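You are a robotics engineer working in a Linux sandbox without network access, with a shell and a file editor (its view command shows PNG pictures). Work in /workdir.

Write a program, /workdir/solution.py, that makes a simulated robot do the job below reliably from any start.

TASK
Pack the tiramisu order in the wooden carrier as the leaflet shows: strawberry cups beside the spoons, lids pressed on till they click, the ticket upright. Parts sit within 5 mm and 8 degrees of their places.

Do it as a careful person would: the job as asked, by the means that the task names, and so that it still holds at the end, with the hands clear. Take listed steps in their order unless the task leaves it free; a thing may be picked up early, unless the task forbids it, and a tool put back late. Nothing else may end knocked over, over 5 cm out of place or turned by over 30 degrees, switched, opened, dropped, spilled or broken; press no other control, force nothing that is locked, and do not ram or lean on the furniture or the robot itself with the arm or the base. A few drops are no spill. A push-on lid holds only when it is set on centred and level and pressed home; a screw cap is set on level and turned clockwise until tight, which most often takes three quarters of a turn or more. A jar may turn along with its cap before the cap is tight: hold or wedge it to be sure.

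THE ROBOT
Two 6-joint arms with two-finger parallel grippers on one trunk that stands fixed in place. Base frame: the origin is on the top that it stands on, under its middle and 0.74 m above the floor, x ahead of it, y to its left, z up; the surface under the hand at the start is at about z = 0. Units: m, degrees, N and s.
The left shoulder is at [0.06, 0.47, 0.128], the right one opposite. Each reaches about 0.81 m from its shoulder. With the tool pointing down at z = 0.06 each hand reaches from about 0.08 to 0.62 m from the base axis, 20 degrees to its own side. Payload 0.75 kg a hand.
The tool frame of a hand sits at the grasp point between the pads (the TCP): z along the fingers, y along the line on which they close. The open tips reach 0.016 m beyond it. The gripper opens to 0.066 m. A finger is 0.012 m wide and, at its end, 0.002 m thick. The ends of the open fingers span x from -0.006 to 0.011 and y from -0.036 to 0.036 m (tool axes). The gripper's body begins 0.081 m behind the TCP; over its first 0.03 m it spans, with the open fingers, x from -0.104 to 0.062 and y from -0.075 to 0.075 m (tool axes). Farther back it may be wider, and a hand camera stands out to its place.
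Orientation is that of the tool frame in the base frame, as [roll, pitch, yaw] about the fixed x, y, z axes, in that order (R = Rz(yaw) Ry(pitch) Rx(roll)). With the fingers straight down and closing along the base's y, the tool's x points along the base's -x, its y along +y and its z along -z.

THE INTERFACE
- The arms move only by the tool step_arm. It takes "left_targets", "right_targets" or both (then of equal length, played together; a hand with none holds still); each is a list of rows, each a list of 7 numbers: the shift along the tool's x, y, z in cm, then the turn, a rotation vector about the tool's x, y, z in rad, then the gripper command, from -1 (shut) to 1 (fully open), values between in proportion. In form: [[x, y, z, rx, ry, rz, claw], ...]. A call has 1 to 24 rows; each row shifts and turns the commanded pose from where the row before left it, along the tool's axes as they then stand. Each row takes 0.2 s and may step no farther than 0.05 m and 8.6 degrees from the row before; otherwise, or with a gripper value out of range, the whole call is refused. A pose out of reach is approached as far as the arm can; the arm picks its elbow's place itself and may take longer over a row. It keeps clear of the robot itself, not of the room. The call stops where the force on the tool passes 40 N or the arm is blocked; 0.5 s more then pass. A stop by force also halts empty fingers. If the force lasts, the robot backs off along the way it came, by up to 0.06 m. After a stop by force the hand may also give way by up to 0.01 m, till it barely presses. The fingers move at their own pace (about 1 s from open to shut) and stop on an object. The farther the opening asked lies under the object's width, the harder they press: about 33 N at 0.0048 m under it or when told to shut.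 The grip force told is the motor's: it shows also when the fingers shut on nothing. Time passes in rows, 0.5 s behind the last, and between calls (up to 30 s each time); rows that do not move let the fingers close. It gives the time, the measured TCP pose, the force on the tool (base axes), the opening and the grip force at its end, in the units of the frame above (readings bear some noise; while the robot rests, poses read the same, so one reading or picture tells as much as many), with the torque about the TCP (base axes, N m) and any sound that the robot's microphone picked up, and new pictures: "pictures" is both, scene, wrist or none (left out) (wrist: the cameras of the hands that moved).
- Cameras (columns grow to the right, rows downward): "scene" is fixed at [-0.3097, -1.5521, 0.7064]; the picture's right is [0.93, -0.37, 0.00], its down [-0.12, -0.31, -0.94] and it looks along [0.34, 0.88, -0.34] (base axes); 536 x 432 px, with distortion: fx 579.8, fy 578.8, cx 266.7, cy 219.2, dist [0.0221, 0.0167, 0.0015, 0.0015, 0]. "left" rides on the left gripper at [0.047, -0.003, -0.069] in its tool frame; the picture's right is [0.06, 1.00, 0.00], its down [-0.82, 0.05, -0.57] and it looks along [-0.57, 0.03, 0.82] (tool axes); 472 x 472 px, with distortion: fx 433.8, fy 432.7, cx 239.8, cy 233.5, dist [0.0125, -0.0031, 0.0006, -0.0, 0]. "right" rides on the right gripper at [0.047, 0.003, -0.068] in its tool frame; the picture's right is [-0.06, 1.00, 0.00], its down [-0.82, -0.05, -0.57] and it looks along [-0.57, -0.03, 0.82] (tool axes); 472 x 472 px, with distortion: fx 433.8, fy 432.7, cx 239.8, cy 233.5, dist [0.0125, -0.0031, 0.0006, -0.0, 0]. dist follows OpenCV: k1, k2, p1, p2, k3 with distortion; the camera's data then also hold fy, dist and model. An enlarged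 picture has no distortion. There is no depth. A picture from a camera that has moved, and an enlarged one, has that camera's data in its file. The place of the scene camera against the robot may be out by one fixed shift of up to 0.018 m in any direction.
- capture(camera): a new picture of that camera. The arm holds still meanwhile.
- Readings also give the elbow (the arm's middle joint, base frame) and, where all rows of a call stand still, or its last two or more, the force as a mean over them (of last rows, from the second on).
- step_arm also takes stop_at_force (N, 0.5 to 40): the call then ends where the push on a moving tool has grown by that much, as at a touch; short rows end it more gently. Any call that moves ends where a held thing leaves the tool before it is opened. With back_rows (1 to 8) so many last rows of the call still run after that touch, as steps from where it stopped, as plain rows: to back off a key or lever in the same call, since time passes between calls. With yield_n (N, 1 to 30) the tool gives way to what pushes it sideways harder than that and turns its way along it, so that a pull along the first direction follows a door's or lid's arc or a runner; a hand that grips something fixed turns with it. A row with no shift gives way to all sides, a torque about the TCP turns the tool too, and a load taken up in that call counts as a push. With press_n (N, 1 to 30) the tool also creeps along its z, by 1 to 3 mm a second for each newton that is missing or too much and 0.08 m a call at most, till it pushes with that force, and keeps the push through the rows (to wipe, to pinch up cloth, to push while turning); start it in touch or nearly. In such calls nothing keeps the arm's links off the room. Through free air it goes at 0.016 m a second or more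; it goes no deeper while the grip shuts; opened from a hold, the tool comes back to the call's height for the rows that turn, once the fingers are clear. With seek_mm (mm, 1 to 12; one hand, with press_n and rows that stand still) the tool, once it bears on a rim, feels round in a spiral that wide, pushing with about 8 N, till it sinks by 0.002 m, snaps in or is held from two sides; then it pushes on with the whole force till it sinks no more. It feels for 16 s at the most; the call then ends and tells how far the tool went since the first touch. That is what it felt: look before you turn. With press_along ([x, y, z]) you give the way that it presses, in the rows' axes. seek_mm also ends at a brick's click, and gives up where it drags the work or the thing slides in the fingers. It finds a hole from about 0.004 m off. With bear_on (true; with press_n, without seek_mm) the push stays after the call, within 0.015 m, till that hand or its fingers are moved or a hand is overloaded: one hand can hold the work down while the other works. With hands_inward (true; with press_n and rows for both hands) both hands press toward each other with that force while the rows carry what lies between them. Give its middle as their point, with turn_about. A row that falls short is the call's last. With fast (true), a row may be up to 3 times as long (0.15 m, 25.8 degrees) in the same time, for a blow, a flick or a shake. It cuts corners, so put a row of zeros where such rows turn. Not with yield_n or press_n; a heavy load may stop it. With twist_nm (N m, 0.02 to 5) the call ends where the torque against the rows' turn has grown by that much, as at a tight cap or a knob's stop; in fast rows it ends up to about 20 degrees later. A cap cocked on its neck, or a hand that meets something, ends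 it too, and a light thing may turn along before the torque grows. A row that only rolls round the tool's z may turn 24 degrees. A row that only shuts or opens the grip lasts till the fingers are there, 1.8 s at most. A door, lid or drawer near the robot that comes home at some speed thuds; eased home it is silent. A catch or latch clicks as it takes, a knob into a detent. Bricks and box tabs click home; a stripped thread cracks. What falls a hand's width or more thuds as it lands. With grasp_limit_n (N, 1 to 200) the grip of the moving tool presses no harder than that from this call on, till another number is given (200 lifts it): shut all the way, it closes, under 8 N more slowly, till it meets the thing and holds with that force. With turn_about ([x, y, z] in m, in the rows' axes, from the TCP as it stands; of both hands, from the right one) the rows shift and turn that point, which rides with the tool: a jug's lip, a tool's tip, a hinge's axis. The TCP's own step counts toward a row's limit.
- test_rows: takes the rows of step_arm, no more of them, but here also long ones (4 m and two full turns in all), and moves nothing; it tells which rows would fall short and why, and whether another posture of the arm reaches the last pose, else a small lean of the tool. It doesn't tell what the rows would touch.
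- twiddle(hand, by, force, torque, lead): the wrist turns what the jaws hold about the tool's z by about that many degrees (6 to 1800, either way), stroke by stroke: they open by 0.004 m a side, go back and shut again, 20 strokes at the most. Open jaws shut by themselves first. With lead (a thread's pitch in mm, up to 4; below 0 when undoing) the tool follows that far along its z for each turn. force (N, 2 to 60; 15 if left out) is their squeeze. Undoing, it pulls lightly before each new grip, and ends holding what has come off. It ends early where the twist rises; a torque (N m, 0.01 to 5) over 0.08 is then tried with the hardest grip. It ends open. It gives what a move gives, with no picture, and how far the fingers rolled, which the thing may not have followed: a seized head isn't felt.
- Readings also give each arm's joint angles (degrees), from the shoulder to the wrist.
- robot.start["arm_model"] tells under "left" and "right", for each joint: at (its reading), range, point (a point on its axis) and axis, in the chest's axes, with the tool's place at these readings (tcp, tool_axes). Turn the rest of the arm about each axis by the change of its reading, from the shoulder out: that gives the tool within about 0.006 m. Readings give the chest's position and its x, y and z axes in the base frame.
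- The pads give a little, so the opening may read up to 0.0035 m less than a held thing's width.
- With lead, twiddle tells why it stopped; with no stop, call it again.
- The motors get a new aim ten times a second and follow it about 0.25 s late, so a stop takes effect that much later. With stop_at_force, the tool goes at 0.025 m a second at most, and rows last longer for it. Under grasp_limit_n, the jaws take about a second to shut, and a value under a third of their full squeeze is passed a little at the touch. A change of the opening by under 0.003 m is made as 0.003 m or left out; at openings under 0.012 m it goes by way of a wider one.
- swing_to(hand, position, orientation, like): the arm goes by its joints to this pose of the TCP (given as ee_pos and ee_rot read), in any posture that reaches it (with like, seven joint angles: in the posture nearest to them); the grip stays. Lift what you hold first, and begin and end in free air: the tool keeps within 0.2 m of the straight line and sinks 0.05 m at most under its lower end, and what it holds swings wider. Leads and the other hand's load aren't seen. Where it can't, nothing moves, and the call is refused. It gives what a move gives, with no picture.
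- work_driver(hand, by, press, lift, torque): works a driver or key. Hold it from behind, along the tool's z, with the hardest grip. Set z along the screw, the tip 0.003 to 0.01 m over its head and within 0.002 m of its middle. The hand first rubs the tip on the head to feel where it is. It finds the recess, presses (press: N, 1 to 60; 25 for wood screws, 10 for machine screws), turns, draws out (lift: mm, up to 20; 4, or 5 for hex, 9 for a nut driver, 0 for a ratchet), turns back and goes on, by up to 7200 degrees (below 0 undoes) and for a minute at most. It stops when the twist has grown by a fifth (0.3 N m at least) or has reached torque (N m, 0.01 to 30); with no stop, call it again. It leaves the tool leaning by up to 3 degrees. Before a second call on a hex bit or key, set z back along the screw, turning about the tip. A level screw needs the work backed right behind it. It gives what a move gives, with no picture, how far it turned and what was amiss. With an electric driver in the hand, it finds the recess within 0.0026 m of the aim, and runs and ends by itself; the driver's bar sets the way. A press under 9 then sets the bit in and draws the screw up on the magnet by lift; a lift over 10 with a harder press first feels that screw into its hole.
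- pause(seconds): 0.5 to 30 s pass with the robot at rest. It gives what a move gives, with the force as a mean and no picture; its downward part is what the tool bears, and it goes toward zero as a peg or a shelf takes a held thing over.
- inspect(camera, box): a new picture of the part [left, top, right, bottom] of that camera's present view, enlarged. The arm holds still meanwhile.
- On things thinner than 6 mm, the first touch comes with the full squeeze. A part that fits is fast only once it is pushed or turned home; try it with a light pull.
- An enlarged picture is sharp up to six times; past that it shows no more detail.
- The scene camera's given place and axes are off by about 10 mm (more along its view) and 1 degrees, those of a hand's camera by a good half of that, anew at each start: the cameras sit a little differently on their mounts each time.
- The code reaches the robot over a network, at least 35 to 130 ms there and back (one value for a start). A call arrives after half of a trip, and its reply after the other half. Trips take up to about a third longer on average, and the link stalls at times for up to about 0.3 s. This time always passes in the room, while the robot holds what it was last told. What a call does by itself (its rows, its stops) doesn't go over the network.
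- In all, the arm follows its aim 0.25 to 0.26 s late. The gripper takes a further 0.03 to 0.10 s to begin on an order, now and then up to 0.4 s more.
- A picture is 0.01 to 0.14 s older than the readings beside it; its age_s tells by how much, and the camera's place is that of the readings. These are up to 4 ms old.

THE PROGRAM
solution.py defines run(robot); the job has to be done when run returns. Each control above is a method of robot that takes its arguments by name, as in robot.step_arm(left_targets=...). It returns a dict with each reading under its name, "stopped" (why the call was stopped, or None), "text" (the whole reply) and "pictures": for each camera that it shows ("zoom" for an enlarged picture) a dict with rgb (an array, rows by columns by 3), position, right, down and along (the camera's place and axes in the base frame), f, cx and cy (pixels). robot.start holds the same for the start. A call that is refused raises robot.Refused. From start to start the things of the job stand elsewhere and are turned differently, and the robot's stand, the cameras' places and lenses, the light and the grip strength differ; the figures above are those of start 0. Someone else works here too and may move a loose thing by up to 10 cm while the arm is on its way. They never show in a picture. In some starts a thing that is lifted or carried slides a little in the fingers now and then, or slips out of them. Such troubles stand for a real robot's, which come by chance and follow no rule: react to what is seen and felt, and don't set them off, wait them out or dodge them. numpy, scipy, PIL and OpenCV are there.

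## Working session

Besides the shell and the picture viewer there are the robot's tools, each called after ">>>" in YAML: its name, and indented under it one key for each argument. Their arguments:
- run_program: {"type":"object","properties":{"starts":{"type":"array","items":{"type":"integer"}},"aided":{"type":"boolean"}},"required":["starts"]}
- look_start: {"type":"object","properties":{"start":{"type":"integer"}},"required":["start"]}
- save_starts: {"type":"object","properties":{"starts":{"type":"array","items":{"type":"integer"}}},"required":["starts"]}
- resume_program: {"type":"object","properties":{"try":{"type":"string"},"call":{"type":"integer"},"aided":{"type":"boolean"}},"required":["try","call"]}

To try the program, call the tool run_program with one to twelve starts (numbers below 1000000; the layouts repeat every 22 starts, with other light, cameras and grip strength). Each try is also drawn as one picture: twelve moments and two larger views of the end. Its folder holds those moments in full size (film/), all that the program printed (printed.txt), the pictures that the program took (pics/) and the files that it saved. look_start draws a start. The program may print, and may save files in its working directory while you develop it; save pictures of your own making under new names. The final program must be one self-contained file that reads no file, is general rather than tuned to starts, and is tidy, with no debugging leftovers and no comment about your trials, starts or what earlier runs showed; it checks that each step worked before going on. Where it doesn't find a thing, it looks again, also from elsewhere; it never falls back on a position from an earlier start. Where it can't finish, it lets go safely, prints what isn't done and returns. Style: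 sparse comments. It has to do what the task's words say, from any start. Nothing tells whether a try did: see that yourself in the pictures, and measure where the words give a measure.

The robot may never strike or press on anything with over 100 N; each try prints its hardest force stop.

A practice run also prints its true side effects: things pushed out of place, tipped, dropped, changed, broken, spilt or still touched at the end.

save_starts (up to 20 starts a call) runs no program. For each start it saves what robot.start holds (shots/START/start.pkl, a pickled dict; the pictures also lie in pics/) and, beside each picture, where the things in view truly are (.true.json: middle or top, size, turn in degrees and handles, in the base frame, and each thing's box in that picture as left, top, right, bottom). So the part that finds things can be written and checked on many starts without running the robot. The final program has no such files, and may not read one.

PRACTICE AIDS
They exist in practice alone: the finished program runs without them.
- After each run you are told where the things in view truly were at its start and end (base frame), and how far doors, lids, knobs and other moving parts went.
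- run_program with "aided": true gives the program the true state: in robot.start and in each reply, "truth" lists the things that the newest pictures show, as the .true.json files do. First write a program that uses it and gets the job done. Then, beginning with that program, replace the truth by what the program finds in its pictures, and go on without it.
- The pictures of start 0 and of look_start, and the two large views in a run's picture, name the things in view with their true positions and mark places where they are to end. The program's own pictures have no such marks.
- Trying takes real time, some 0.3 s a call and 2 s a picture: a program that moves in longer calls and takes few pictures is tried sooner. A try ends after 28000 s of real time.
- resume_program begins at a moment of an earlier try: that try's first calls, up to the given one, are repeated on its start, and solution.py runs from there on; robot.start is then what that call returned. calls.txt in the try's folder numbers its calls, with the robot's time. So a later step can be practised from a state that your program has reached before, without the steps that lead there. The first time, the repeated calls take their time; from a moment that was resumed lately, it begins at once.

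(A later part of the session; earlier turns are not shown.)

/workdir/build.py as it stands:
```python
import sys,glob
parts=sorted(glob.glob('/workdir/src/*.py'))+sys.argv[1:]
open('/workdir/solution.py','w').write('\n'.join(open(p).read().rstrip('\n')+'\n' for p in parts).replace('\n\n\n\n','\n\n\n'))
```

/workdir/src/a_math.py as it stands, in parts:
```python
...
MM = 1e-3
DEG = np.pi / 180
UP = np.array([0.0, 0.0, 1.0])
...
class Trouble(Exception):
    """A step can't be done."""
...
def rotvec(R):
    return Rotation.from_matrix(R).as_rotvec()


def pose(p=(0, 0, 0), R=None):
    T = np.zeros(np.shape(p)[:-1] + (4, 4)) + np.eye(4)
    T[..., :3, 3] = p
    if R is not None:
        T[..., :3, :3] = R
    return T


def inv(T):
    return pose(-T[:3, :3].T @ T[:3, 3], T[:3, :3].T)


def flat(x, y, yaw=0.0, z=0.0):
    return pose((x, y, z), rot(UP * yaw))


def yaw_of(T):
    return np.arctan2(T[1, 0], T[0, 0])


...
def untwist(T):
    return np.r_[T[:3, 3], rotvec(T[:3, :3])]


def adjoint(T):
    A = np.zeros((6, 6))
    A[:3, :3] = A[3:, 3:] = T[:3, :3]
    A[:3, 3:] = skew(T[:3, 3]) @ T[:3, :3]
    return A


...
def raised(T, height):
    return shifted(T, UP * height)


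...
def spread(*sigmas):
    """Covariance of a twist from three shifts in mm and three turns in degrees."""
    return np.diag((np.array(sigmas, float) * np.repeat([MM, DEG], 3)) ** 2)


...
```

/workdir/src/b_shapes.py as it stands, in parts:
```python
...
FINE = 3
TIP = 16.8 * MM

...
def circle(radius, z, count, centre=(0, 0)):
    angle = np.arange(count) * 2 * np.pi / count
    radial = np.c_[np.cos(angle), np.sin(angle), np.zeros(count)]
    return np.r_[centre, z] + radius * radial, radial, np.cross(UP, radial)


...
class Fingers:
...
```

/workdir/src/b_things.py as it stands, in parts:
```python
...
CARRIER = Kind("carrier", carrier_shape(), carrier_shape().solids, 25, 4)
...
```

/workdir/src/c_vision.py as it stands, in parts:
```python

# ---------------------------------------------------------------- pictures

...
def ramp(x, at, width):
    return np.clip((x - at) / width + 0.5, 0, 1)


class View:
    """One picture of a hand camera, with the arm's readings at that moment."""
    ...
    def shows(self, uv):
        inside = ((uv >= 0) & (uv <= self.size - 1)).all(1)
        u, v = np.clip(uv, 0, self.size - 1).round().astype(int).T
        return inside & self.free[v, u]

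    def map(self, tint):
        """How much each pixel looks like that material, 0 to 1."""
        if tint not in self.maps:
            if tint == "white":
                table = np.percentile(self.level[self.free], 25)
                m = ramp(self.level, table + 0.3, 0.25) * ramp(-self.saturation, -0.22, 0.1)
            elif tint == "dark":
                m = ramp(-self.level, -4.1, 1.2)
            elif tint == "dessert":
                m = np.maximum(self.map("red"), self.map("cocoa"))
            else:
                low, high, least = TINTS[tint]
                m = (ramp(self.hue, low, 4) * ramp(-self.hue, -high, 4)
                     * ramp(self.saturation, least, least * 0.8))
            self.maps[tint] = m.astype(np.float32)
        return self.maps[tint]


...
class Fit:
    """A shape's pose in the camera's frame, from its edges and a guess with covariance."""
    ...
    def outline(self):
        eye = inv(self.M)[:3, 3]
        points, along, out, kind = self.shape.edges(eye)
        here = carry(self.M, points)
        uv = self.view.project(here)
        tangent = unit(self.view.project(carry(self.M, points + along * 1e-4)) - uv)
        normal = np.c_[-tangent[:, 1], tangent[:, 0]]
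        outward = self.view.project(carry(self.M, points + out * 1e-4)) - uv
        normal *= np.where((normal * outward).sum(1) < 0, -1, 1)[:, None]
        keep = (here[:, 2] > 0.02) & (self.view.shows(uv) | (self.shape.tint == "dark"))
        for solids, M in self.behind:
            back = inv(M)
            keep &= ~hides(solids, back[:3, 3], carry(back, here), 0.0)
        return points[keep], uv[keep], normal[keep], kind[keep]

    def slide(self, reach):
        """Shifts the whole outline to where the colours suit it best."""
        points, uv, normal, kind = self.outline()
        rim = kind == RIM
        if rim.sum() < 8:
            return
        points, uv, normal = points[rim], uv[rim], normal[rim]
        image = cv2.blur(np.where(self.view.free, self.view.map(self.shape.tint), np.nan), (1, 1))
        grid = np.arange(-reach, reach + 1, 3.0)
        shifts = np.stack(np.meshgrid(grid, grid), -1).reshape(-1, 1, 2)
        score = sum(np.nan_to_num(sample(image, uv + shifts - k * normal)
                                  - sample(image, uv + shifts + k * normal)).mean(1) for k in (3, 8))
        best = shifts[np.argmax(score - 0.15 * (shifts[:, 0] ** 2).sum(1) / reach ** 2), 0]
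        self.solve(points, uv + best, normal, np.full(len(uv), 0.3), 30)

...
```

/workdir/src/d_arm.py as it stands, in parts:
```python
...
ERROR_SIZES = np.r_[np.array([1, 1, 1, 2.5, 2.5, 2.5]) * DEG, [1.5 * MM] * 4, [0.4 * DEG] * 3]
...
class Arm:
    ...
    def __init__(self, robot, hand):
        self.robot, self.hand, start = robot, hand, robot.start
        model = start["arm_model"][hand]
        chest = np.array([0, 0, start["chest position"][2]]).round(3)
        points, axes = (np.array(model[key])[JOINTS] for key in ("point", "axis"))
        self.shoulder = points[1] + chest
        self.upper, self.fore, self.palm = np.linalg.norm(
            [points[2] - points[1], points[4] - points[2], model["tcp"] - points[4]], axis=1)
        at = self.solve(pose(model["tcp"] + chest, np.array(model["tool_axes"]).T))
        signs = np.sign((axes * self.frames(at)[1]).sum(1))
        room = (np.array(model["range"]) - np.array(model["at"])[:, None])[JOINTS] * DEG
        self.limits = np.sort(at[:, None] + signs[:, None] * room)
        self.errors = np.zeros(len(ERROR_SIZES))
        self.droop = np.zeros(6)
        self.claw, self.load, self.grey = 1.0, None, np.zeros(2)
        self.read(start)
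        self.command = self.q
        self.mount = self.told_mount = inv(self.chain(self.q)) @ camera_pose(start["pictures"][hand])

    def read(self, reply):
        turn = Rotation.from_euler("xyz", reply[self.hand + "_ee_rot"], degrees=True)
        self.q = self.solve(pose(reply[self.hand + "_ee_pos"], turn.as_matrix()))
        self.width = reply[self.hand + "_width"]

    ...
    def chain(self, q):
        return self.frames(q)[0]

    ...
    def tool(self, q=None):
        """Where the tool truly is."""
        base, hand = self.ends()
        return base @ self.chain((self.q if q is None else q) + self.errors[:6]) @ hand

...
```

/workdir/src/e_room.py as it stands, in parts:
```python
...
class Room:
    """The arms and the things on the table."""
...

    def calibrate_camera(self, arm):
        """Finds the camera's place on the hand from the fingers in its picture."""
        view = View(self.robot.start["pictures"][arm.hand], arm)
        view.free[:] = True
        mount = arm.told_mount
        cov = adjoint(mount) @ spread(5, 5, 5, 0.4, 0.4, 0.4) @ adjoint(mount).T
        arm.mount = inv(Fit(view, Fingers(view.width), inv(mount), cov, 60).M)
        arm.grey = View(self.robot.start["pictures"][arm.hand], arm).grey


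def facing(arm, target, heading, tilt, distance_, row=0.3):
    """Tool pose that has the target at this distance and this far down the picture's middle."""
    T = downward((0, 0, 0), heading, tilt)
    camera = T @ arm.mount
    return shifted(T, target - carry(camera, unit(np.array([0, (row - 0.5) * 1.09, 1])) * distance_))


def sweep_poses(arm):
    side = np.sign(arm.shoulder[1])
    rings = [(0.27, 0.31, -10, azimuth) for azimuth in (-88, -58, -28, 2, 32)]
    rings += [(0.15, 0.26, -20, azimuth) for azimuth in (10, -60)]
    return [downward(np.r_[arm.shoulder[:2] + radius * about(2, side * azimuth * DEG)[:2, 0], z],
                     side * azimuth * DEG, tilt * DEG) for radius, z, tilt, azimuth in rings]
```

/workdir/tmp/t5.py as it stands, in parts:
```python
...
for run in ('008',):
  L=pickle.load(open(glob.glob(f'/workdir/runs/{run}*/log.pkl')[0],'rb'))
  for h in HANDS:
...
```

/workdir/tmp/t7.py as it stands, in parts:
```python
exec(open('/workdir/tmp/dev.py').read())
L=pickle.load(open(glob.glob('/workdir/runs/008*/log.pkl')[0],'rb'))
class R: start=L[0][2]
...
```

>>> run_program:
  starts: [0,1,3,6,17]
  aided: true

```text
start 0: the program ran to its end; ended at 134 s after 82 calls; force stops 0; side effects: none; picture: runs/013_start0/film.png
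truly, at the start (base frame, m): wooden dessert carrier middle [0.331, 0.049, 0.02], turned -90.0 degrees; ice pack middle [0.249, 0.537, 0.012], turned -105.0 degrees; card pot holder middle [0.279, 0.31, 0.029], turned 170.0 degrees; coffee tiramisu cup middle [0.163, -0.015, 0.03], turned 14.0 degrees; strawberry tiramisu cup middle [0.238, -0.121, 0.03], turned 66.0 degrees; coffee tiramisu cup middle [0.345, -0.115, 0.03], turned -39.0 degrees; strawberry tiramisu cup middle [0.335, -0.212, 0.03], turned -148.0 degrees; wooden dessert spoon middle [0.502, 0.465, 0.053], turned -90.0 degrees; wooden dessert spoon middle [0.502, 0.425, 0.053], turned -90.0 degrees; wooden dessert spoon middle [0.497, 0.385, 0.053], turned -90.0 degrees; wooden dessert spoon middle [0.502, 0.345, 0.053], turned -90.0 degrees; order ticket middle [0.501, 0.265, 0.049], turned -90.0 degrees; domed lid middle [0.193, -0.303, 0.008], turned 133.0 degrees; domed lid middle [0.433, -0.426, 0.008], turned -30.0 degrees; domed lid middle [0.444, -0.147, 0.008], turned -82.0 degrees; domed lid middle [0.469, -0.259, 0.008], turned -108.0 degrees
truly, at the end (base frame, m): wooden dessert carrier middle [0.331, 0.049, 0.02], turned -90.0 degrees; ice pack middle [0.249, 0.537, 0.012], turned -105.0 degrees; card pot holder middle [0.279, 0.31, 0.029], turned 170.0 degrees; coffee tiramisu cup middle [0.163, -0.015, 0.03], turned 14.0 degrees; strawberry tiramisu cup middle [0.238, -0.121, 0.03], turned 66.0 degrees; coffee tiramisu cup middle [0.345, -0.115, 0.03], turned -39.0 degrees; strawberry tiramisu cup middle [0.335, -0.212, 0.03], turned -148.0 degrees; wooden dessert spoon middle [0.502, 0.465, 0.053], turned -90.0 degrees; wooden dessert spoon middle [0.502, 0.425, 0.053],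 turned -90.0 degrees; wooden dessert spoon middle [0.497, 0.385, 0.053], turned -90.0 degrees; wooden dessert spoon middle [0.502, 0.345, 0.053], turned -90.0 degrees; order ticket middle [0.501, 0.265, 0.049], turned -90.0 degrees; domed lid middle [0.193, -0.303, 0.008], turned 133.0 degrees; domed lid middle [0.433, -0.426, 0.008], turned -30.0 degrees; domed lid middle [0.444, -0.147, 0.008], turned -82.0 degrees; domed lid middle [0.469, -0.259, 0.008], turned -108.0 degrees

start 1: the program ran to its end; ended at 126 s after 82 calls; force stops 0; side effects: none; picture: runs/013_start1/film.png
truly, at the start (base frame, m): wooden dessert carrier middle [0.36, 0.068, 0.02], turned -175.0 degrees; ice pack middle [0.268, 0.539, 0.012], turned -97.0 degrees; card pot holder middle [0.271, 0.315, 0.029], turned -103.0 degrees; coffee tiramisu cup middle [0.14, -0.035, 0.03], turned -154.0 degrees; strawberry tiramisu cup middle [0.187, -0.237, 0.03], turned 122.0 degrees; coffee tiramisu cup middle [0.331, -0.115, 0.03], turned 14.0 degrees; strawberry tiramisu cup middle [0.304, -0.22, 0.03], turned 91.0 degrees; wooden dessert spoon middle [0.503, 0.465, 0.053], turned -90.0 degrees; wooden dessert spoon middle [0.503, 0.425, 0.053], turned -90.0 degrees; wooden dessert spoon middle [0.497, 0.385, 0.053], turned -90.0 degrees; wooden dessert spoon middle [0.503, 0.345, 0.053], turned -90.0 degrees; order ticket middle [0.502, 0.265, 0.049], turned -90.0 degrees; domed lid middle [0.24, -0.374, 0.008], turned 111.0 degrees; domed lid middle [0.367, -0.368, 0.008], turned 106.0 degrees; domed lid middle [0.447, -0.129, 0.008], turned 115.0 degrees; domed lid middle [0.422, -0.229, 0.008], turned -13.0 degrees
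truly, at the end (base frame, m): wooden dessert carrier middle [0.36, 0.068, 0.02], turned -175.0 degrees; ice pack middle [0.268, 0.539, 0.012], turned -97.0 degrees; card pot holder middle [0.271, 0.315, 0.029], turned -103.0 degrees; coffee tiramisu cup middle [0.14, -0.035, 0.03], turned -154.0 degrees; strawberry tiramisu cup middle [0.187, -0.237, 0.03], turned 122.0 degrees; strawberry tiramisu cup middle [0.304, -0.22, 0.03], turned 91.0 degrees; wooden dessert spoon middle [0.503, 0.465, 0.053], turned -90.0 degrees; wooden dessert spoon middle [0.503, 0.425, 0.053], turned -90.0 degrees; wooden dessert spoon middle [0.497, 0.385, 0.053], turned -90.0 degrees; wooden dessert spoon middle [0.503, 0.345, 0.053], turned -90.0 degrees; order ticket middle [0.502, 0.265, 0.049], turned -90.0 degrees; domed lid middle [0.24, -0.374, 0.008], turned 111.0 degrees; domed lid middle [0.367, -0.368, 0.008], turned 106.0 degrees; domed lid middle [0.447, -0.129, 0.008], turned 115.0 degrees; domed lid middle [0.422, -0.229, 0.008], turned -13.0 degrees

start 3: the program ran to its end; ended at 109 s after 74 calls; force stops 0; side effects: none; picture: runs/013_start3/film.png
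truly, at the start (base frame, m): wooden dessert carrier middle [0.297, -0.032, 0.02], turned -88.0 degrees; ice pack middle [0.266, 0.441, 0.012], turned 152.0 degrees; card pot holder middle [0.215, 0.226, 0.029], turned 64.0 degrees; coffee tiramisu cup middle [0.072, -0.297, 0.03], turned 131.0 degrees; strawberry tiramisu cup middle [0.204, -0.402, 0.03], turned 117.0 degrees; coffee tiramisu cup middle [0.122, -0.089, 0.03], turned -38.0 degrees; strawberry tiramisu cup middle [0.197, -0.259, 0.03], turned -157.0 degrees; wooden dessert spoon middle [0.403, 0.365, 0.053], turned -90.0 degrees; wooden dessert spoon middle [0.403, 0.325, 0.053], turned -90.0 degrees; wooden dessert spoon middle [0.397, 0.285, 0.053], turned -90.0 degrees; wooden dessert spoon middle [0.403, 0.245, 0.053], turned -90.0 degrees; order ticket middle [0.402, 0.165, 0.049], turned -90.0 degrees; domed lid middle [0.413, -0.431, 0.008], turned -118.0 degrees; domed lid middle [0.373, -0.224, 0.008], turned -60.0 degrees; domed lid middle [0.361, -0.344, 0.008], turned -78.0 degrees; leaflet middle [0.536, -0.1, 0.133], turned -90.0 degrees
truly, at the end (base frame, m): wooden dessert carrier middle [0.297, -0.032, 0.02], turned -88.0 degrees; ice pack middle [0.266, 0.441, 0.012], turned 152.0 degrees; card pot holder middle [0.215, 0.226, 0.029], turned 64.0 degrees; coffee tiramisu cup middle [0.072, -0.297, 0.03], turned 131.0 degrees; strawberry tiramisu cup middle [0.204, -0.402, 0.03], turned 117.0 degrees; coffee tiramisu cup middle [0.122, -0.089, 0.03], turned -38.0 degrees; strawberry tiramisu cup middle [0.197, -0.259, 0.03], turned -157.0 degrees; wooden dessert spoon middle [0.403, 0.365, 0.053], turned -90.0 degrees; wooden dessert spoon middle [0.403, 0.325, 0.053],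 turned -90.0 degrees; wooden dessert spoon middle [0.397, 0.285, 0.053], turned -90.0 degrees; wooden dessert spoon middle [0.403, 0.245, 0.053], turned -90.0 degrees; order ticket middle [0.402, 0.165, 0.049], turned -90.0 degrees; domed lid middle [0.413, -0.431, 0.008], turned -118.0 degrees; domed lid middle [0.373, -0.224, 0.008], turned -60.0 degrees; domed lid middle [0.361, -0.344, 0.008], turned -78.0 degrees; leaflet middle [0.536, -0.1, 0.133], turned -90.0 degrees

start 6: the program ran to its end; ended at 122 s after 82 calls; force stops 0; side effects: none; picture: runs/013_start6/film.png
truly, at the start (base frame, m): wooden dessert carrier middle [0.311, 0.013, 0.02], turned 45.0 degrees; card pot holder middle [0.25, 0.328, 0.029], turned 115.0 degrees; coffee tiramisu cup middle [0.238, -0.181, 0.03], turned -97.0 degrees; strawberry tiramisu cup middle [0.084, -0.15, 0.03], turned 135.0 degrees; coffee tiramisu cup middle [0.32, -0.185, 0.03], turned -10.0 degrees; strawberry tiramisu cup middle [0.295, -0.312, 0.03], turned 106.0 degrees; wooden dessert spoon middle [0.453, 0.415, 0.053], turned -90.0 degrees; wooden dessert spoon middle [0.453, 0.375, 0.053], turned -90.0 degrees; wooden dessert spoon middle [0.447, 0.335, 0.053], turned -90.0 degrees; wooden dessert spoon middle [0.453, 0.295, 0.053], turned -90.0 degrees; order ticket middle [0.452, 0.215, 0.049], turned -90.0 degrees; domed lid middle [0.205, -0.368, 0.008], turned 75.0 degrees; domed lid middle [0.207, -0.484, 0.008], turned -10.0 degrees; domed lid middle [0.429, -0.19, 0.008], turned -80.0 degrees; domed lid middle [0.415, -0.309, 0.008], turned -8.0 degrees; leaflet middle [0.589, -0.078, 0.133], turned -91.0 degrees
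truly, at the end (base frame, m): wooden dessert carrier middle [0.311, 0.013, 0.02], turned 45.0 degrees; ice pack middle [0.352, 0.523, 0.012], turned -145.0 degrees; card pot holder middle [0.25, 0.328, 0.029], turned 115.0 degrees; coffee tiramisu cup middle [0.238, -0.181, 0.03], turned -97.0 degrees; strawberry tiramisu cup middle [0.084, -0.15, 0.03], turned 135.0 degrees; coffee tiramisu cup middle [0.32, -0.185, 0.03], turned -10.0 degrees; strawberry tiramisu cup middle [0.295, -0.312, 0.03], turned 106.0 degrees; wooden dessert spoon middle [0.453, 0.415, 0.053], turned -90.0 degrees; wooden dessert spoon middle [0.453, 0.375, 0.053], turned -90.0 degrees; wooden dessert spoon middle [0.447, 0.335, 0.053], turned -90.0 degrees; wooden dessert spoon middle [0.453, 0.295, 0.053], turned -90.0 degrees; order ticket middle [0.452, 0.215, 0.049], turned -90.0 degrees; domed lid middle [0.205, -0.368, 0.008], turned 75.0 degrees; domed lid middle [0.207, -0.484, 0.008], turned -10.0 degrees; domed lid middle [0.429, -0.19, 0.008], turned -80.0 degrees; domed lid middle [0.415, -0.309, 0.008], turned -8.0 degrees

start 17: the program ran to its end; ended at 119 s after 78 calls; force stops 0; side effects: none; picture: runs/013_start17/film.png
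truly, at the start (base frame, m): wooden dessert carrier middle [0.411, -0.024, 0.02], turned -94.0 degrees; ice pack middle [0.256, 0.42, 0.012], turned 89.0 degrees; card pot holder middle [0.227, 0.228, 0.029], turned -176.0 degrees; coffee tiramisu cup middle [0.224, -0.178, 0.03], turned 129.0 degrees; strawberry tiramisu cup middle [0.242, -0.302, 0.03], turned 100.0 degrees; coffee tiramisu cup middle [0.362, -0.227, 0.03], turned 48.0 degrees; strawberry tiramisu cup middle [0.338, -0.334, 0.03], turned 41.0 degrees; wooden dessert spoon middle [0.503, 0.365, 0.053], turned -90.0 degrees; wooden dessert spoon middle [0.503, 0.325, 0.053], turned -90.0 degrees; wooden dessert spoon middle [0.497, 0.285, 0.053], turned -90.0 degrees; wooden dessert spoon middle [0.503, 0.245, 0.053], turned -90.0 degrees; order ticket middle [0.502, 0.165, 0.049], turned -90.0 degrees; domed lid middle [0.155, -0.271, 0.008], turned -99.0 degrees; domed lid middle [0.209, -0.432, 0.008], turned -71.0 degrees; domed lid middle [0.449, -0.216, 0.008], turned -107.0 degrees; domed lid middle [0.434, -0.369, 0.008], turned -124.0 degrees
truly, at the end (base frame, m): wooden dessert carrier middle [0.411, -0.024, 0.02], turned -94.0 degrees; ice pack middle [0.256, 0.42, 0.012], turned 89.0 degrees; card pot holder middle [0.227, 0.228, 0.029], turned -176.0 degrees; coffee tiramisu cup middle [0.224, -0.178, 0.03], turned 129.0 degrees; strawberry tiramisu cup middle [0.242, -0.302, 0.03], turned 100.0 degrees; coffee tiramisu cup middle [0.362, -0.227, 0.03], turned 48.0 degrees; strawberry tiramisu cup middle [0.338, -0.334, 0.03], turned 41.0 degrees; wooden dessert spoon middle [0.503, 0.365, 0.053], turned -90.0 degrees; wooden dessert spoon middle [0.503, 0.325, 0.053], turned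 -90.0 degrees; wooden dessert spoon middle [0.497, 0.285, 0.053], turned -90.0 degrees; wooden dessert spoon middle [0.503, 0.245, 0.053], turned -90.0 degrees; order ticket middle [0.502, 0.165, 0.049], turned -90.0 degrees; domed lid middle [0.155, -0.271, 0.008], turned -99.0 degrees; domed lid middle [0.209, -0.432, 0.008], turned -71.0 degrees; domed lid middle [0.449, -0.216, 0.008], turned -107.0 degrees; domed lid middle [0.434, -0.369, 0.008], turned -124.0 degrees
```

```bash
cd /workdir; cat > tmp/dev.py <<'E'
import sys,pickle,glob,json,os,time
G=globals()
for f in sorted(glob.glob('/workdir/src/*.py')): exec(compile(open(f).read(),f,'exec'),G)
np.set_printoptions(suppress=True,precision=2,linewidth=200)
U=np.repeat([1000,1/DEG],3)
def draw(fit,im=None,scale=2):
    if im is None: im=cv2.resize(fit.view.rgb.astype(np.uint8),None,fx=scale,fy=scale,interpolation=cv2.INTER_CUBIC)
    p,uv,n,k=fit.outline()
    for a,kk in zip(uv,k): cv2.circle(im,tuple(((a+.5)*scale*16-8).round().astype(int)),int(10*scale**.5),[(0,255,0),(0,255,255),(255,0,255)][kk],-1,cv2.LINE_AA,4)
    return im
def show(ims,cols=2,out='/workdir/tmp/m.png',size=None):
    ims=[cv2.resize(i,(size,size),interpolation=cv2.INTER_AREA) if size else i for i in ims]
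    while len(ims)%cols: ims.append(ims[0]*0)
    cv2.imwrite(out,np.vstack([np.hstack(ims[i:i+cols]) for i in range(0,len(ims),cols)])[...,::-1])
def fat(r):
    r=dict(r); r['pictures']={k:{**p,'rgb':cv2.imdecode(p['rgb'],1)} for k,p in r.get('pictures',{}).items()}; return r
def load(run):
    d=glob.glob(f'/workdir/runs/{run}')[0]; L=pickle.load(open(d+'/log.pkl','rb'))
    class Rb: start=fat(L[0][2])
    R=Room(Rb); V=[]
    for a in R.arms: R.calibrate_camera(a)
    for i,(n,k,r) in enumerate(L):
        for a in R.arms:
            if a.hand+'_ee_pos' in r: a.read(r)
            if i and a.hand in r['pictures']: v=View(fat(r)['pictures'][a.hand],a); v.i=i; V.append(v)
    R.truth=json.load(open(d+'/truth.json')) if os.path.exists(d+'/truth.json') else None
    return R,V,L
def truthT(t):
    n=t['name']; T=flat(*t['centre'][:2],t['yaw']*DEG)
    if 'carrier' in n: T=T@pose((-.01,-.007,0))
    if 'spoon' in n or 'ticket' in n: T=raised(T,.006)
    return T
E
python3 - <<'E'
exec(open('/workdir/tmp/dev.py').read())
R,V,L=load('013_start3'); print(len(V),[t['name'] for t in R.truth if t['name'] not in('domed lid',) and 'cup' not in t['name']])
show([v.rgb.astype(np.uint8) for v in V],8,size=236)
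E
```

```text
35 ['wooden dessert carrier', 'ice pack', 'card pot holder', 'wooden dessert spoon', 'wooden dessert spoon', 'wooden dessert spoon', 'wooden dessert spoon', 'order ticket', 'leaflet', 'scrap tray', 'bread tray']
```

View /workdir/tmp/m.png

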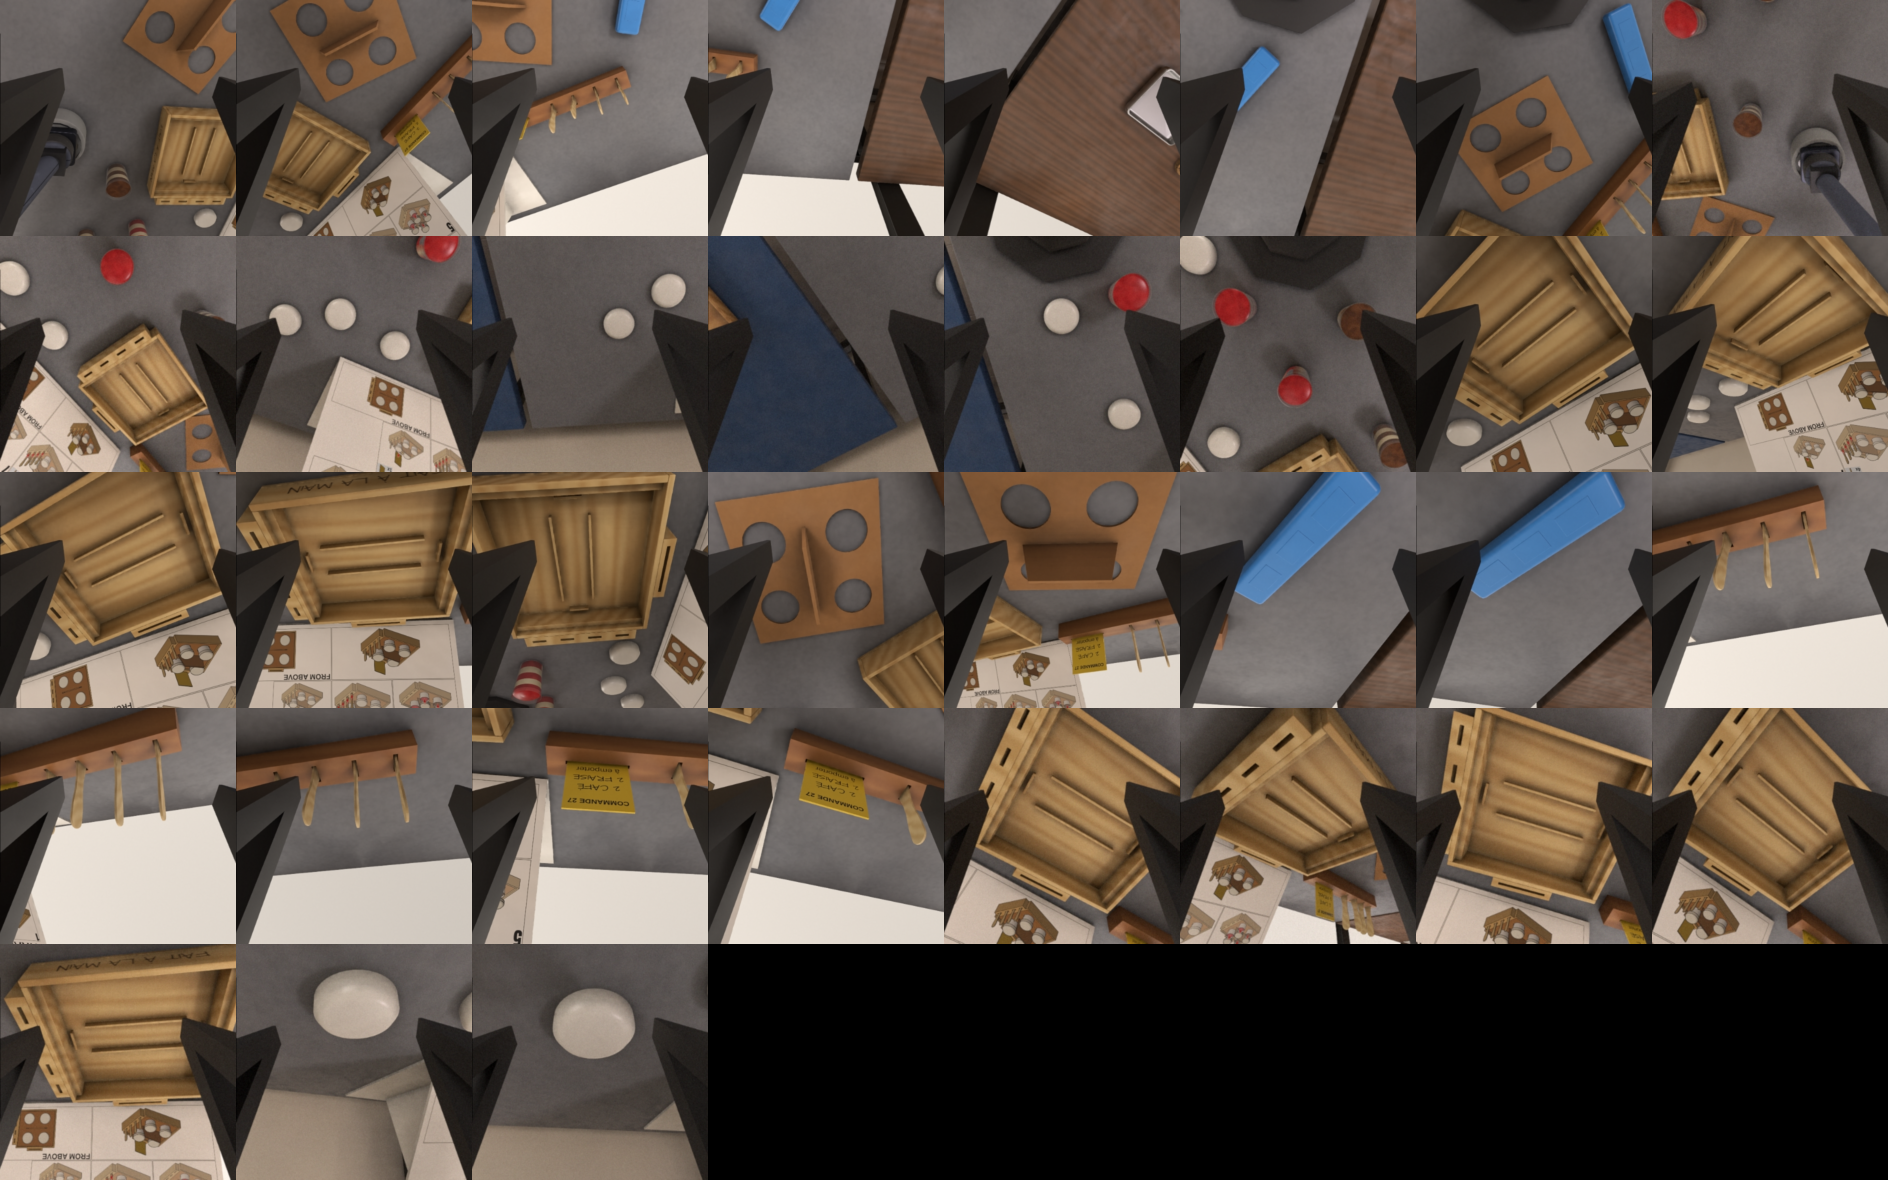

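```bash
cd /workdir; python3 - <<'E'
s=open('src/d_arm.py').read()
s=s.replace("        self.droop = np.zeros(6)\n","        self.doubt = spread(10, 10, 10, 3, 3, 3)\n        self.droop = np.zeros(6)\n")
open('src/d_arm.py','w').write(s)
E
cat > src/f_survey.py <<'E'

# ---------------------------------------------------------------- finding things

def sight(view, kind, T, cov, reach, others=(), doubt=None):
    """Fits a part near the pose T; the fit's T is where it then is."""
    arm, camera = view.arm, view.camera
    M = inv(camera) @ T
    to_part = adjoint(inv(arm.mount @ M))
    cov = cov + to_part @ (arm.doubt if doubt is None else doubt) @ to_part.T
    fit = Fit(view, kind.shape, M, cov, reach, [(t.kind.solids, inv(camera) @ t.T) for t in others])
    fit.T = camera @ fit.M
    return fit


def calibrate(arms, sightings):
    """Fits both arms' errors to several sightings each of parts that lie still on the table."""
    count = len(ERROR_SIZES)
    starts = [np.r_[fits[0].T[:2, 3], yaw_of(fits[0].T)] for fits in sightings]
    weights = {}
    for fit in itertools.chain(*sightings):
        to_part = adjoint(inv(fit.view.arm.mount @ fit.M))
        cov = fit.cov + to_part @ spread(0.4, 0.4, 0.4, 0.12, 0.12, 0.12) @ to_part.T
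        weights[fit] = np.linalg.inv(np.linalg.cholesky(cov))

    def misses(x):
        for arm, errors in zip(arms, x[:2 * count].reshape(2, count)):
            arm.errors = errors * ERROR_SIZES
        out = [x[:2 * count]]
        for fits, start, change in zip(sightings, starts, x[2 * count:].reshape(-1, 3)):
            back = inv(flat(*(start + change * [MM, MM, DEG])))
            out += [weights[fit] @ untwist(back @ fit.view.camera @ fit.M) for fit in fits]
        return np.concatenate(out)

    x = np.concatenate([arm.errors / ERROR_SIZES for arm in arms] + [np.zeros(3 * len(sightings))])
    x = least_squares(misses, x, max_nfev=5).x
    left = misses(least_squares(misses, x, loss="soft_l1", f_scale=2, max_nfev=8).x)
    for fit in weights:
        fit.T = fit.view.camera @ fit.M
    return left
E
cat > tmp/t8.py <<'E'
exec(open('/workdir/tmp/dev.py').read())
def prepared(run):
    R,V,L=load(run); W=truthT([t for t in R.truth if 'carrier' in t['name']][0]); fits=[]
    for v in V:
        f=sight(v,CARRIER,W,spread(2,2,.1,.1,.1,.5),50)
        if f.support>.8 and f.count>80: fits.append(f)
    t=time.time(); r=calibrate(R.arms,[fits])
    for a in R.arms: a.doubt=spread(.7,.7,.7,.2,.2,.2)
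    E=np.array([untwist(inv(W)@f.T)*U for f in fits])
    print(run,len(fits),'%.1fs'%(time.time()-t),'rms %.2f'%r.std(),E.mean(0),E.std(0))
    for a in R.arms: print('   ',a.errors[:6]/DEG,a.errors[6:10]*1000,a.errors[10:]/DEG)
    return R,V
if __name__=='__main__':
    pickle.dump({S:[a.errors for a in prepared(f'013_start{S}')[0].arms] for S in (0,1,3,6,17)},open('tmp/cal013.pkl','wb'))
E
python3 tmp/t8.py
```

```text
013_start0 17 1.0s rms 0.76 [-1.22 -0.78 -0.06  0.11 -0.01  0.71] [1.22 0.77 1.45 0.42 0.32 0.07]
    [-0.06  0.18 -0.4   1.02  1.24 -1.64] [ 0.03  0.68  0.4  -0.2 ] [ 0.08  0.17 -0.04]
    [ 0.25  0.26 -0.12 -0.17 -0.2  -0.29] [-0.02 -0.68 -0.07 -1.41] [-0.04  0.04 -0.01]
013_start1 14 0.7s rms 1.29 [-3.76 -3.71 -0.2   0.07  0.06 -0.12] [0.85 0.99 0.98 0.28 0.19 0.12]
    [ 0.27 -0.    0.24 -0.47 -0.91 -2.66] [-0.06  4.1   0.57 -0.64] [-0.17 -0.21 -0.06]
    [-0.72 -0.2   0.13  2.2  -1.14 -0.1 ] [  0.06  -4.1    0.06 -12.13] [-0.18  0.32 -0.  ]
013_start3 11 0.4s rms 0.54 [ 0.65  0.76 -0.22  0.04  0.02 -0.11] [0.5  0.34 0.56 0.15 0.09 0.07]
    [-1.79  0.37 -0.4   3.89 -1.54 -3.09] [-0.28  0.04  0.14 -0.49] [ 0.2   0.15 -0.07]
    [-0.72  0.27 -0.5   0.73  1.6  -0.86] [ 0.28 -0.04  0.19 -1.13] [-0.02  0.11 -0.02]
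013_start6 10 0.5s rms 1.68 [ 6.83  0.53  0.99 -0.16 -0.17  0.19] [1.73 0.87 3.11 0.32 0.31 0.19]
    [ 1.35 -0.92  0.82 -3.81 -1.15 -1.81] [ 0.08  4.56  0.34 -0.99] [ 0.23  0.   -0.04]
    [-0.59 -0.1  -0.23  3.74 -2.18 -0.64] [ -0.08  -4.56  -1.03 -10.23] [ 0.01  0.68 -0.02]
013_start17 11 0.5s rms 0.95 [ 8.74  5.83 -0.29  0.05 -0.01 -0.95] [0.57 0.63 0.53 0.13 0.23 0.12]
    [ 0.96 -0.68  0.71 -4.46 -2.15  1.08] [ 0.01  2.57  1.   -6.47] [-0.1   0.24  0.03]
    [-0.89 -0.05  0.16 -0.46  0.55 -3.32] [-0.01 -2.57  0.14 -1.05] [-0.05 -0.01 -0.07]
```

```bash
cd /workdir; cat > tmp/t2.py <<'E'
exec(open('/workdir/tmp/dev.py').read())
ims=[];D=[]
for S in range(22):
    class Rb: start=pickle.load(open(f'shots/{S}/start.pkl','rb'))
    R=Room(Rb); s=''
    for a in R.arms:
        v=View(Rb.start['pictures'][a.hand],a); v.free[:]=True; X=a.told_mount
        f=Fit(v,Fingers(v.width),inv(X),adjoint(X)@spread(5,5,5,.4,.4,.4)@adjoint(X).T,60)
        p,uv,n,k=f.outline(); d=np.r_[(inv(f.M)[:3,3]-X[:3,3])*1000,rotvec(inv(f.M)[:3,:3]@X[:3,:3].T)/DEG]; D.append(d)
        s+=f'{S} {a.hand} {d} %.2f   '%(f.count/v.shows(uv).sum())
        if f.count/v.shows(uv).sum()<.9: v.rgb=np.clip((v.rgb/255)**.5*255,0,255); ims.append(draw(f,scale=1))
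    print(s)
print(np.mean(D,0),np.std(D,0))
if ims: show(ims[:8],4,size=400)
E
python3 tmp/t2.py
```

```text
0 left [ 8.24 -2.55 -1.31 -0.03 -0.12 -0.46] 0.97   0 right [-5.56  5.38 -1.15  0.3  -0.33  0.13] 0.99   
1 left [-1.27 -1.12 -7.7  -0.18 -0.22 -0.3 ] 0.92   1 right [ 2.17 -3.77 -2.09  0.2   0.12 -0.06] 0.68   
2 left [ 4.06 -2.05 -4.25 -0.42 -0.16 -0.19] 1.00   2 right [ 2.32 -1.84  4.37 -0.22  0.04  0.12] 1.00   
3 left [-3.81 -8.65 -1.14  0.17 -0.04  0.23] 0.99   3 right [ 2.02  4.38 -7.74  0.5  -0.09  0.24] 0.98   
4 left [ 0.86 -4.47 -4.53  0.2  -0.31 -0.62] 0.90   4 right [-1.57 -4.2   2.27  0.37 -0.13 -0.34] 1.00   
5 left [-0.24 -3.66 -5.46 -0.22 -0.22 -0.12] 0.97   5 right [-3.51 -7.62 -3.98  0.13 -0.03  0.01] 0.47   
6 left [-2.72  0.77  0.33 -0.12  0.25 -0.17] 0.98   6 right [ 1.11 -1.65  2.29  0.1   0.3  -0.03] 0.61   
7 left [-3.12  2.43 -1.81 -0.33  0.33 -0.34] 0.99   7 right [-2.37  4.82  1.38 -0.28  0.11 -0.35] 1.00   
8 left [-6.98  6.17 -2.    0.1  -0.42  0.05] 0.98   8 right [ 2.47  1.98 -7.81  0.32  0.23 -0.02] 0.98   
9 left [-0.38  1.67  1.85 -0.13 -0.03  0.04] 0.63   9 right [-6.62 -0.51  0.56  0.15 -0.11 -0.13] 0.45   
10 left [ 4.3   0.4  -6.7  -0.37 -0.27  0.35] 0.86   10 right [ 0.39 -0.72 -8.24 -0.1   0.13  0.18] 1.00   
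11 left [-3.97 -0.59  5.58 -0.09 -0.34  0.1 ] 1.00   11 right [-0.42  3.34 -1.06  0.35  0.07  0.1 ] 1.00   
12 left [-2.47 -3.73  6.2   0.07 -0.05 -0.13] 0.99   12 right [ 0.66  2.83 -3.29  0.11  0.17  0.38] 0.99   
13 left [ 0.28  0.43  1.01  0.02 -0.03  0.04] 0.97   13 right [-0.26  2.14 -0.37 -0.41  0.02  0.14] 0.55   
14 left [ 2.01 -0.96  1.9   0.03  0.39 -0.27] 0.99   14 right [-5.46 -4.09 -3.45 -0.17 -0.21  0.12] 0.50   
15 left [-3.57  1.95 -4.31 -0.23  0.13 -0.34] 1.00   15 right [ 3.1   1.74  2.57 -0.22  0.03  0.13] 0.37   
16 left [-5.53  0.31  2.94 -0.22 -0.09  0.07] 0.54   16 right [-0.87 -0.63 -7.49  0.1  -0.06  0.03] 0.99   
17 left [-0.65 -0.88 -0.8  -0.2   0.01  0.09] 0.67   17 right [ 4.25  3.68 -4.94  0.38 -0.23 -0.08] 0.98   
18 left [-2.35 -1.88 -1.62 -0.2   0.2  -0.18] 0.91   18 right [  3.06  -1.71 -11.48   0.03   0.11   0.04] 0.99   
19 left [-1.45 -1.48  0.34 -0.07  0.06  0.05] 0.38   19 right [ 0.53 -2.77 -1.21  0.11 -0.16  0.26] 0.97   
20 left [ 3.4  -7.78  3.42  0.59  0.24 -0.4 ] 1.00   20 right [-2.88  3.12  1.51 -0.16 -0.03 -0.08] 0.99   
21 left [-1.74 -7.72  1.67 -0.12 -0.07  0.1 ] 1.00   21 right [  6.33  -1.18 -13.01  -0.07   0.07  -0.72] 0.99   
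[-0.41 -0.7  -1.79 -0.01 -0.02 -0.05] [3.38 3.51 4.32 0.24 0.19 0.24]
```

```bash
cd /workdir; python3 - <<'E'
s=open('src/e_room.py').read()
a=s.index("    def calibrate_camera("); b=s.index("def facing(")
s=s[:a].rstrip()+'''


def find_mount(arm, pictures):
    """Finds the camera's place on the hand from the open fingers, which stay put in its pictures."""
    view = View({**pictures[0], "rgb": np.mean([p["rgb"] for p in pictures], axis=0)}, arm)
    view.free[2:-2, 3:-2] = True
    told = arm.told_mount
    cov = adjoint(told) @ spread(6, 6, 6, 0.35, 0.35, 0.35) @ adjoint(told).T
    fits = [Fit(view, Fingers(view.width), inv(told @ pose(UP * depth * MM)), cov, 70) for depth in (0, -6, 6, -12, 12)]
    best = max(fits, key=lambda fit: fit.support)
    if best.support < 0.6:
        raise Trouble(f"the {arm.hand} camera doesn't show its fingers")
    arm.mount = inv(best.M)
    arm.grey = np.median([View(picture, arm).grey for picture in pictures], axis=0)
    return best


'''+s[b:]
s=s.replace("for azimuth in (-88, -58, -28, 2, 32)]","for azimuth in (-86, -58, -30, -2)]")
s=s.replace("for azimuth in (10, -60)]","for azimuth in (-5, -65)]")
open('src/e_room.py','w').write(s)
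s=open('src/c_vision.py').read()
s=s.replace('''                m = ramp(-self.level, -4.1, 1.2)
            elif tint == "dessert":
                m = np.maximum(self.map("red"), self.map("cocoa"))
''','''                low, high = np.percentile(self.level, (10, 50))
                m = ramp(-self.level, -(low + high) / 2, high - low)
''')
s=s.replace('''(self.view.shows(uv) | (self.shape.tint == "dark"))''','''self.view.shows(uv)''')
s=s.replace("image = cv2.blur(np.where(self.view.free, self.view.map(self.shape.tint), np.nan), (1, 1))","image = np.where(self.view.free, self.view.map(self.shape.tint), np.nan)")
open('src/c_vision.py','w').write(s)
s=open('tmp/dev.py').read()
s=s.replace("    for a in R.arms: R.calibrate_camera(a)\n","    for a in R.arms: a.ff=find_mount(a,[fat(r)['pictures'][a.hand] for n,k,r in L if a.hand in r['pictures']][:7])\n")
open('tmp/dev.py','w').write(s)
s=open('tmp/t8.py').read()
s=s.replace("a.errors[10:]/DEG)","a.errors[10:]/DEG,'mount',(a.mount-a.told_mount)[:3,3]*1000,'%.2f'%a.ff.support)")
open('tmp/t8.py','w').write(s)
E
python3 tmp/t8.py
```

```text
013_start0 17 1.0s rms 0.65 [-1.46 -0.84 -0.37  0.03 -0.01  0.75] [1.28 0.77 0.87 0.17 0.33 0.06]
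    [-0.05  0.09 -0.25  1.02  1.18 -1.68] [ 0.03  0.68  0.14 -0.4 ] [ 0.08  0.14 -0.04] mount [ 8.25 -2.48 -1.31] 1.00
    [ 0.28  0.28 -0.16 -0.17 -0.2  -0.3 ] [-0.03 -0.68 -0.3  -1.47] [-0.02  0.01 -0.01] mount [-5.6   5.4  -1.19] 1.00
013_start1 16 0.7s rms 0.77 [-3.58 -1.59 -0.29  0.09 -0.02 -0.13] [0.43 1.   0.91 0.26 0.27 0.13]
    [ 0.27  0.02  0.21 -0.48 -0.9  -2.69] [-0.05  1.97  0.61 -0.67] [-0.15 -0.2  -0.06] mount [-1.27 -1.11 -7.62] 1.00
    [-0.7  -0.19 -0.03  2.19 -0.8   0.13] [ 0.05 -1.97 -0.24 -1.63] [-0.27  0.24  0.  ] mount [  5.2   -6.7  -12.92] 1.00
013_start3 18 1.0s rms 0.70 [ 1.66  1.47 -0.72  0.03 -0.06 -0.14] [1.92 1.87 1.57 0.17 0.26 0.12]
    [-1.74  0.4  -0.42  3.92 -1.6  -3.01] [-0.28  0.12 -0.17 -0.91] [ 0.31  0.12 -0.07] mount [-3.85 -8.74 -1.09] 1.00
    [-0.76  0.26 -0.5   0.72  1.6  -0.86] [ 0.28 -0.12  0.19 -1.14] [-0.01  0.11 -0.02] mount [ 2.02  4.38 -7.74] 1.00
013_start6 19 1.2s rms 0.89 [ 6.11 -3.63  0.29 -0.09 -0.18  0.05] [0.68 0.57 1.47 0.23 0.39 0.19]
    [ 1.53 -0.5   0.48 -3.79 -1.61 -1.63] [ 0.05  3.61  0.64 -0.7 ] [ 0.17  0.38 -0.04] mount [-2.71  0.78  0.34] 1.00
    [-0.97  0.   -0.52  3.89 -1.73 -0.88] [-0.05 -3.61 -0.45 -1.34] [-0.32  0.38 -0.02] mount [ 4.97 -4.3  -6.22] 1.00
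013_start17 15 0.8s rms 2.04 [-15.93  17.7   -0.37   0.1    0.01   0.73] [1.26 0.97 1.2  0.21 0.23 0.15]
    [ 2.62 -0.45  0.25 -4.68 -1.69  1.62] [ 3.21 12.96 -0.14 -0.5 ] [0.01 0.16 0.04] mount [ 3.36  1.03 -9.82] 1.00
    [ 0.47  0.16  0.09 -0.36  0.29 -3.57] [24.19 11.35  1.71 -0.75] [ 0.05 -0.01 -0.07] mount [ 4.24  3.71 -4.95] 1.00
```

```bash
cd /workdir; sed -i 's/TIP = 16.8/TIP = 16.0/' src/b_shapes.py; python3 - <<'E'
__name__='x'
exec(open('/workdir/tmp/t8.py').read())
for run in ('013_start17','013_start6'):
    R,V,L=load(run); W=truthT([t for t in R.truth if 'carrier' in t['name']][0]); fits=[]; ims=[]
    for v in V:
        f=sight(v,CARRIER,W,spread(2,2,.1,.1,.1,.5),50)
        if f.count>30: print(v.i,v.arm.hand,'%.2f'%f.support,f.count,untwist(inv(v.arm.tool(v.q))@W@inv(f.M)@inv(v.arm.mount))*U); 
        if f.count>30 and f.support<.9: ims.append(draw(f,scale=1))
    if run.endswith('17'): show(ims[:8],4,size=400)
E
```

```text
5 left 0.96 475 [ 3.82 -9.48 -2.75  4.8  -1.65  1.8 ]
7 left 0.91 178 [ 9.25 -8.37 -6.4   4.17 -1.65  1.5 ]
20 right 0.95 434 [ 0.84 -2.97 -2.23  0.26  0.85 -3.3 ]
22 right 0.98 194 [ 0.9  -0.67 -3.81  0.67  0.83 -3.21]
30 right 0.89 34 [ 0.03  2.61  0.8   1.16  0.71 -2.6 ]
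33 left 0.89 263 [ 8.    1.56  0.1   2.08  3.86 -1.83]
35 left 0.88 284 [ 3.2  -4.23 -3.49  3.79  0.46 -2.6 ]
37 left 0.97 347 [ 5.78 -0.49 -2.73  3.42  3.78  0.06]
39 left 1.00 235 [-0.79 -3.42 -4.07  2.74 -4.28 -0.26]
41 left 0.95 344 [ 6.   -4.44 -2.76  4.15  1.19 -2.04]
43 left 0.81 260 [ 7.44 -8.59 -2.11  5.27  0.7  -1.08]
45 left 0.72 260 [15.66 -6.59 -3.99  3.46  2.92 -2.03]
57 left 1.00 57 [ 4.79 -2.02 -1.62  3.51  2.43 -0.9 ]
59 left 1.00 58 [ 2.98 -2.18 -0.04  3.37  3.38 -0.14]
62 right 1.00 249 [-1.1  -2.27 -0.57  0.62  0.41 -3.36]
64 right 0.94 280 [ 0.32 -2.6   0.47  0.35  0.62 -3.83]
66 right 0.99 261 [-0.4  -3.09  0.11  0.49  0.42 -3.34]
68 right 0.85 280 [-2.18 -0.65  0.46  0.73 -0.36 -3.45]
70 right 0.79 227 [-1.48 -2.37  0.28  0.69  0.33 -3.55]
72 right 0.67 286 [ 2.05 -4.6  -0.71  0.19  0.02 -3.98]
74 right 0.63 249 [ 1.52 -4.51 -0.54  0.27 -0.1  -3.92]
78 right 0.81 106 [-1.69 -0.5   2.66  0.37 -0.65 -3.35]
3 left 1.00 116 [  1.75 -12.5   -2.01   3.82  -1.08  -1.56]
5 left 1.00 439 [ 2.09 -9.45 -0.38  3.92 -1.4  -1.6 ]
7 left 0.96 67 [ 1.78 -6.18 -2.87  3.77 -1.02 -1.45]
15 left 0.83 90 [-0.95 -6.42 -0.67  4.7  -0.43 -0.75]
18 right 0.96 93 [-0.76 12.38 -5.03 -4.49 -1.5  -1.64]
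20 right 0.99 417 [ 2.04 11.17 -1.71 -4.02 -2.08 -1.48]
30 right 0.86 108 [ 0.39  7.25 -4.3  -4.87 -1.07 -2.26]
33 left 0.98 349 [ 3.5  -5.6  -2.61  4.4   0.77 -3.08]
35 left 0.99 195 [-2.52 -2.28  0.19  0.24 -3.79 -2.22]
37 left 0.98 334 [ 4.   -4.85 -2.94  3.2   0.6  -5.15]
39 left 0.94 295 [ 2.74 -3.63 -3.48  2.23 -0.29 -5.99]
41 left 1.00 267 [ 5.01 -2.4  -3.21  4.08  1.99 -1.7 ]
62 right 0.85 311 [-1.65  6.78 -5.09 -2.81 -1.56  2.89]
64 right 0.99 272 [-5.81  1.62 -3.27  1.01 -4.14 -0.08]
66 right 0.97 306 [-2.03  8.54 -3.17 -3.79 -2.68  0.13]
68 right 0.98 309 [-2.52  8.01 -3.38 -3.49 -3.03  0.25]
70 right 0.94 338 [ 3.12  8.   -4.88 -3.34  0.25  2.81]
72 right 0.90 359 [11.77  9.73 -4.48 -3.    2.35  2.31]
76 right 0.99 123 [-7.95  6.11 -2.43 -1.47 -3.96  1.  ]
78 right 1.00 99 [-0.43 11.5  -2.39 -4.27  1.06  1.41]
```

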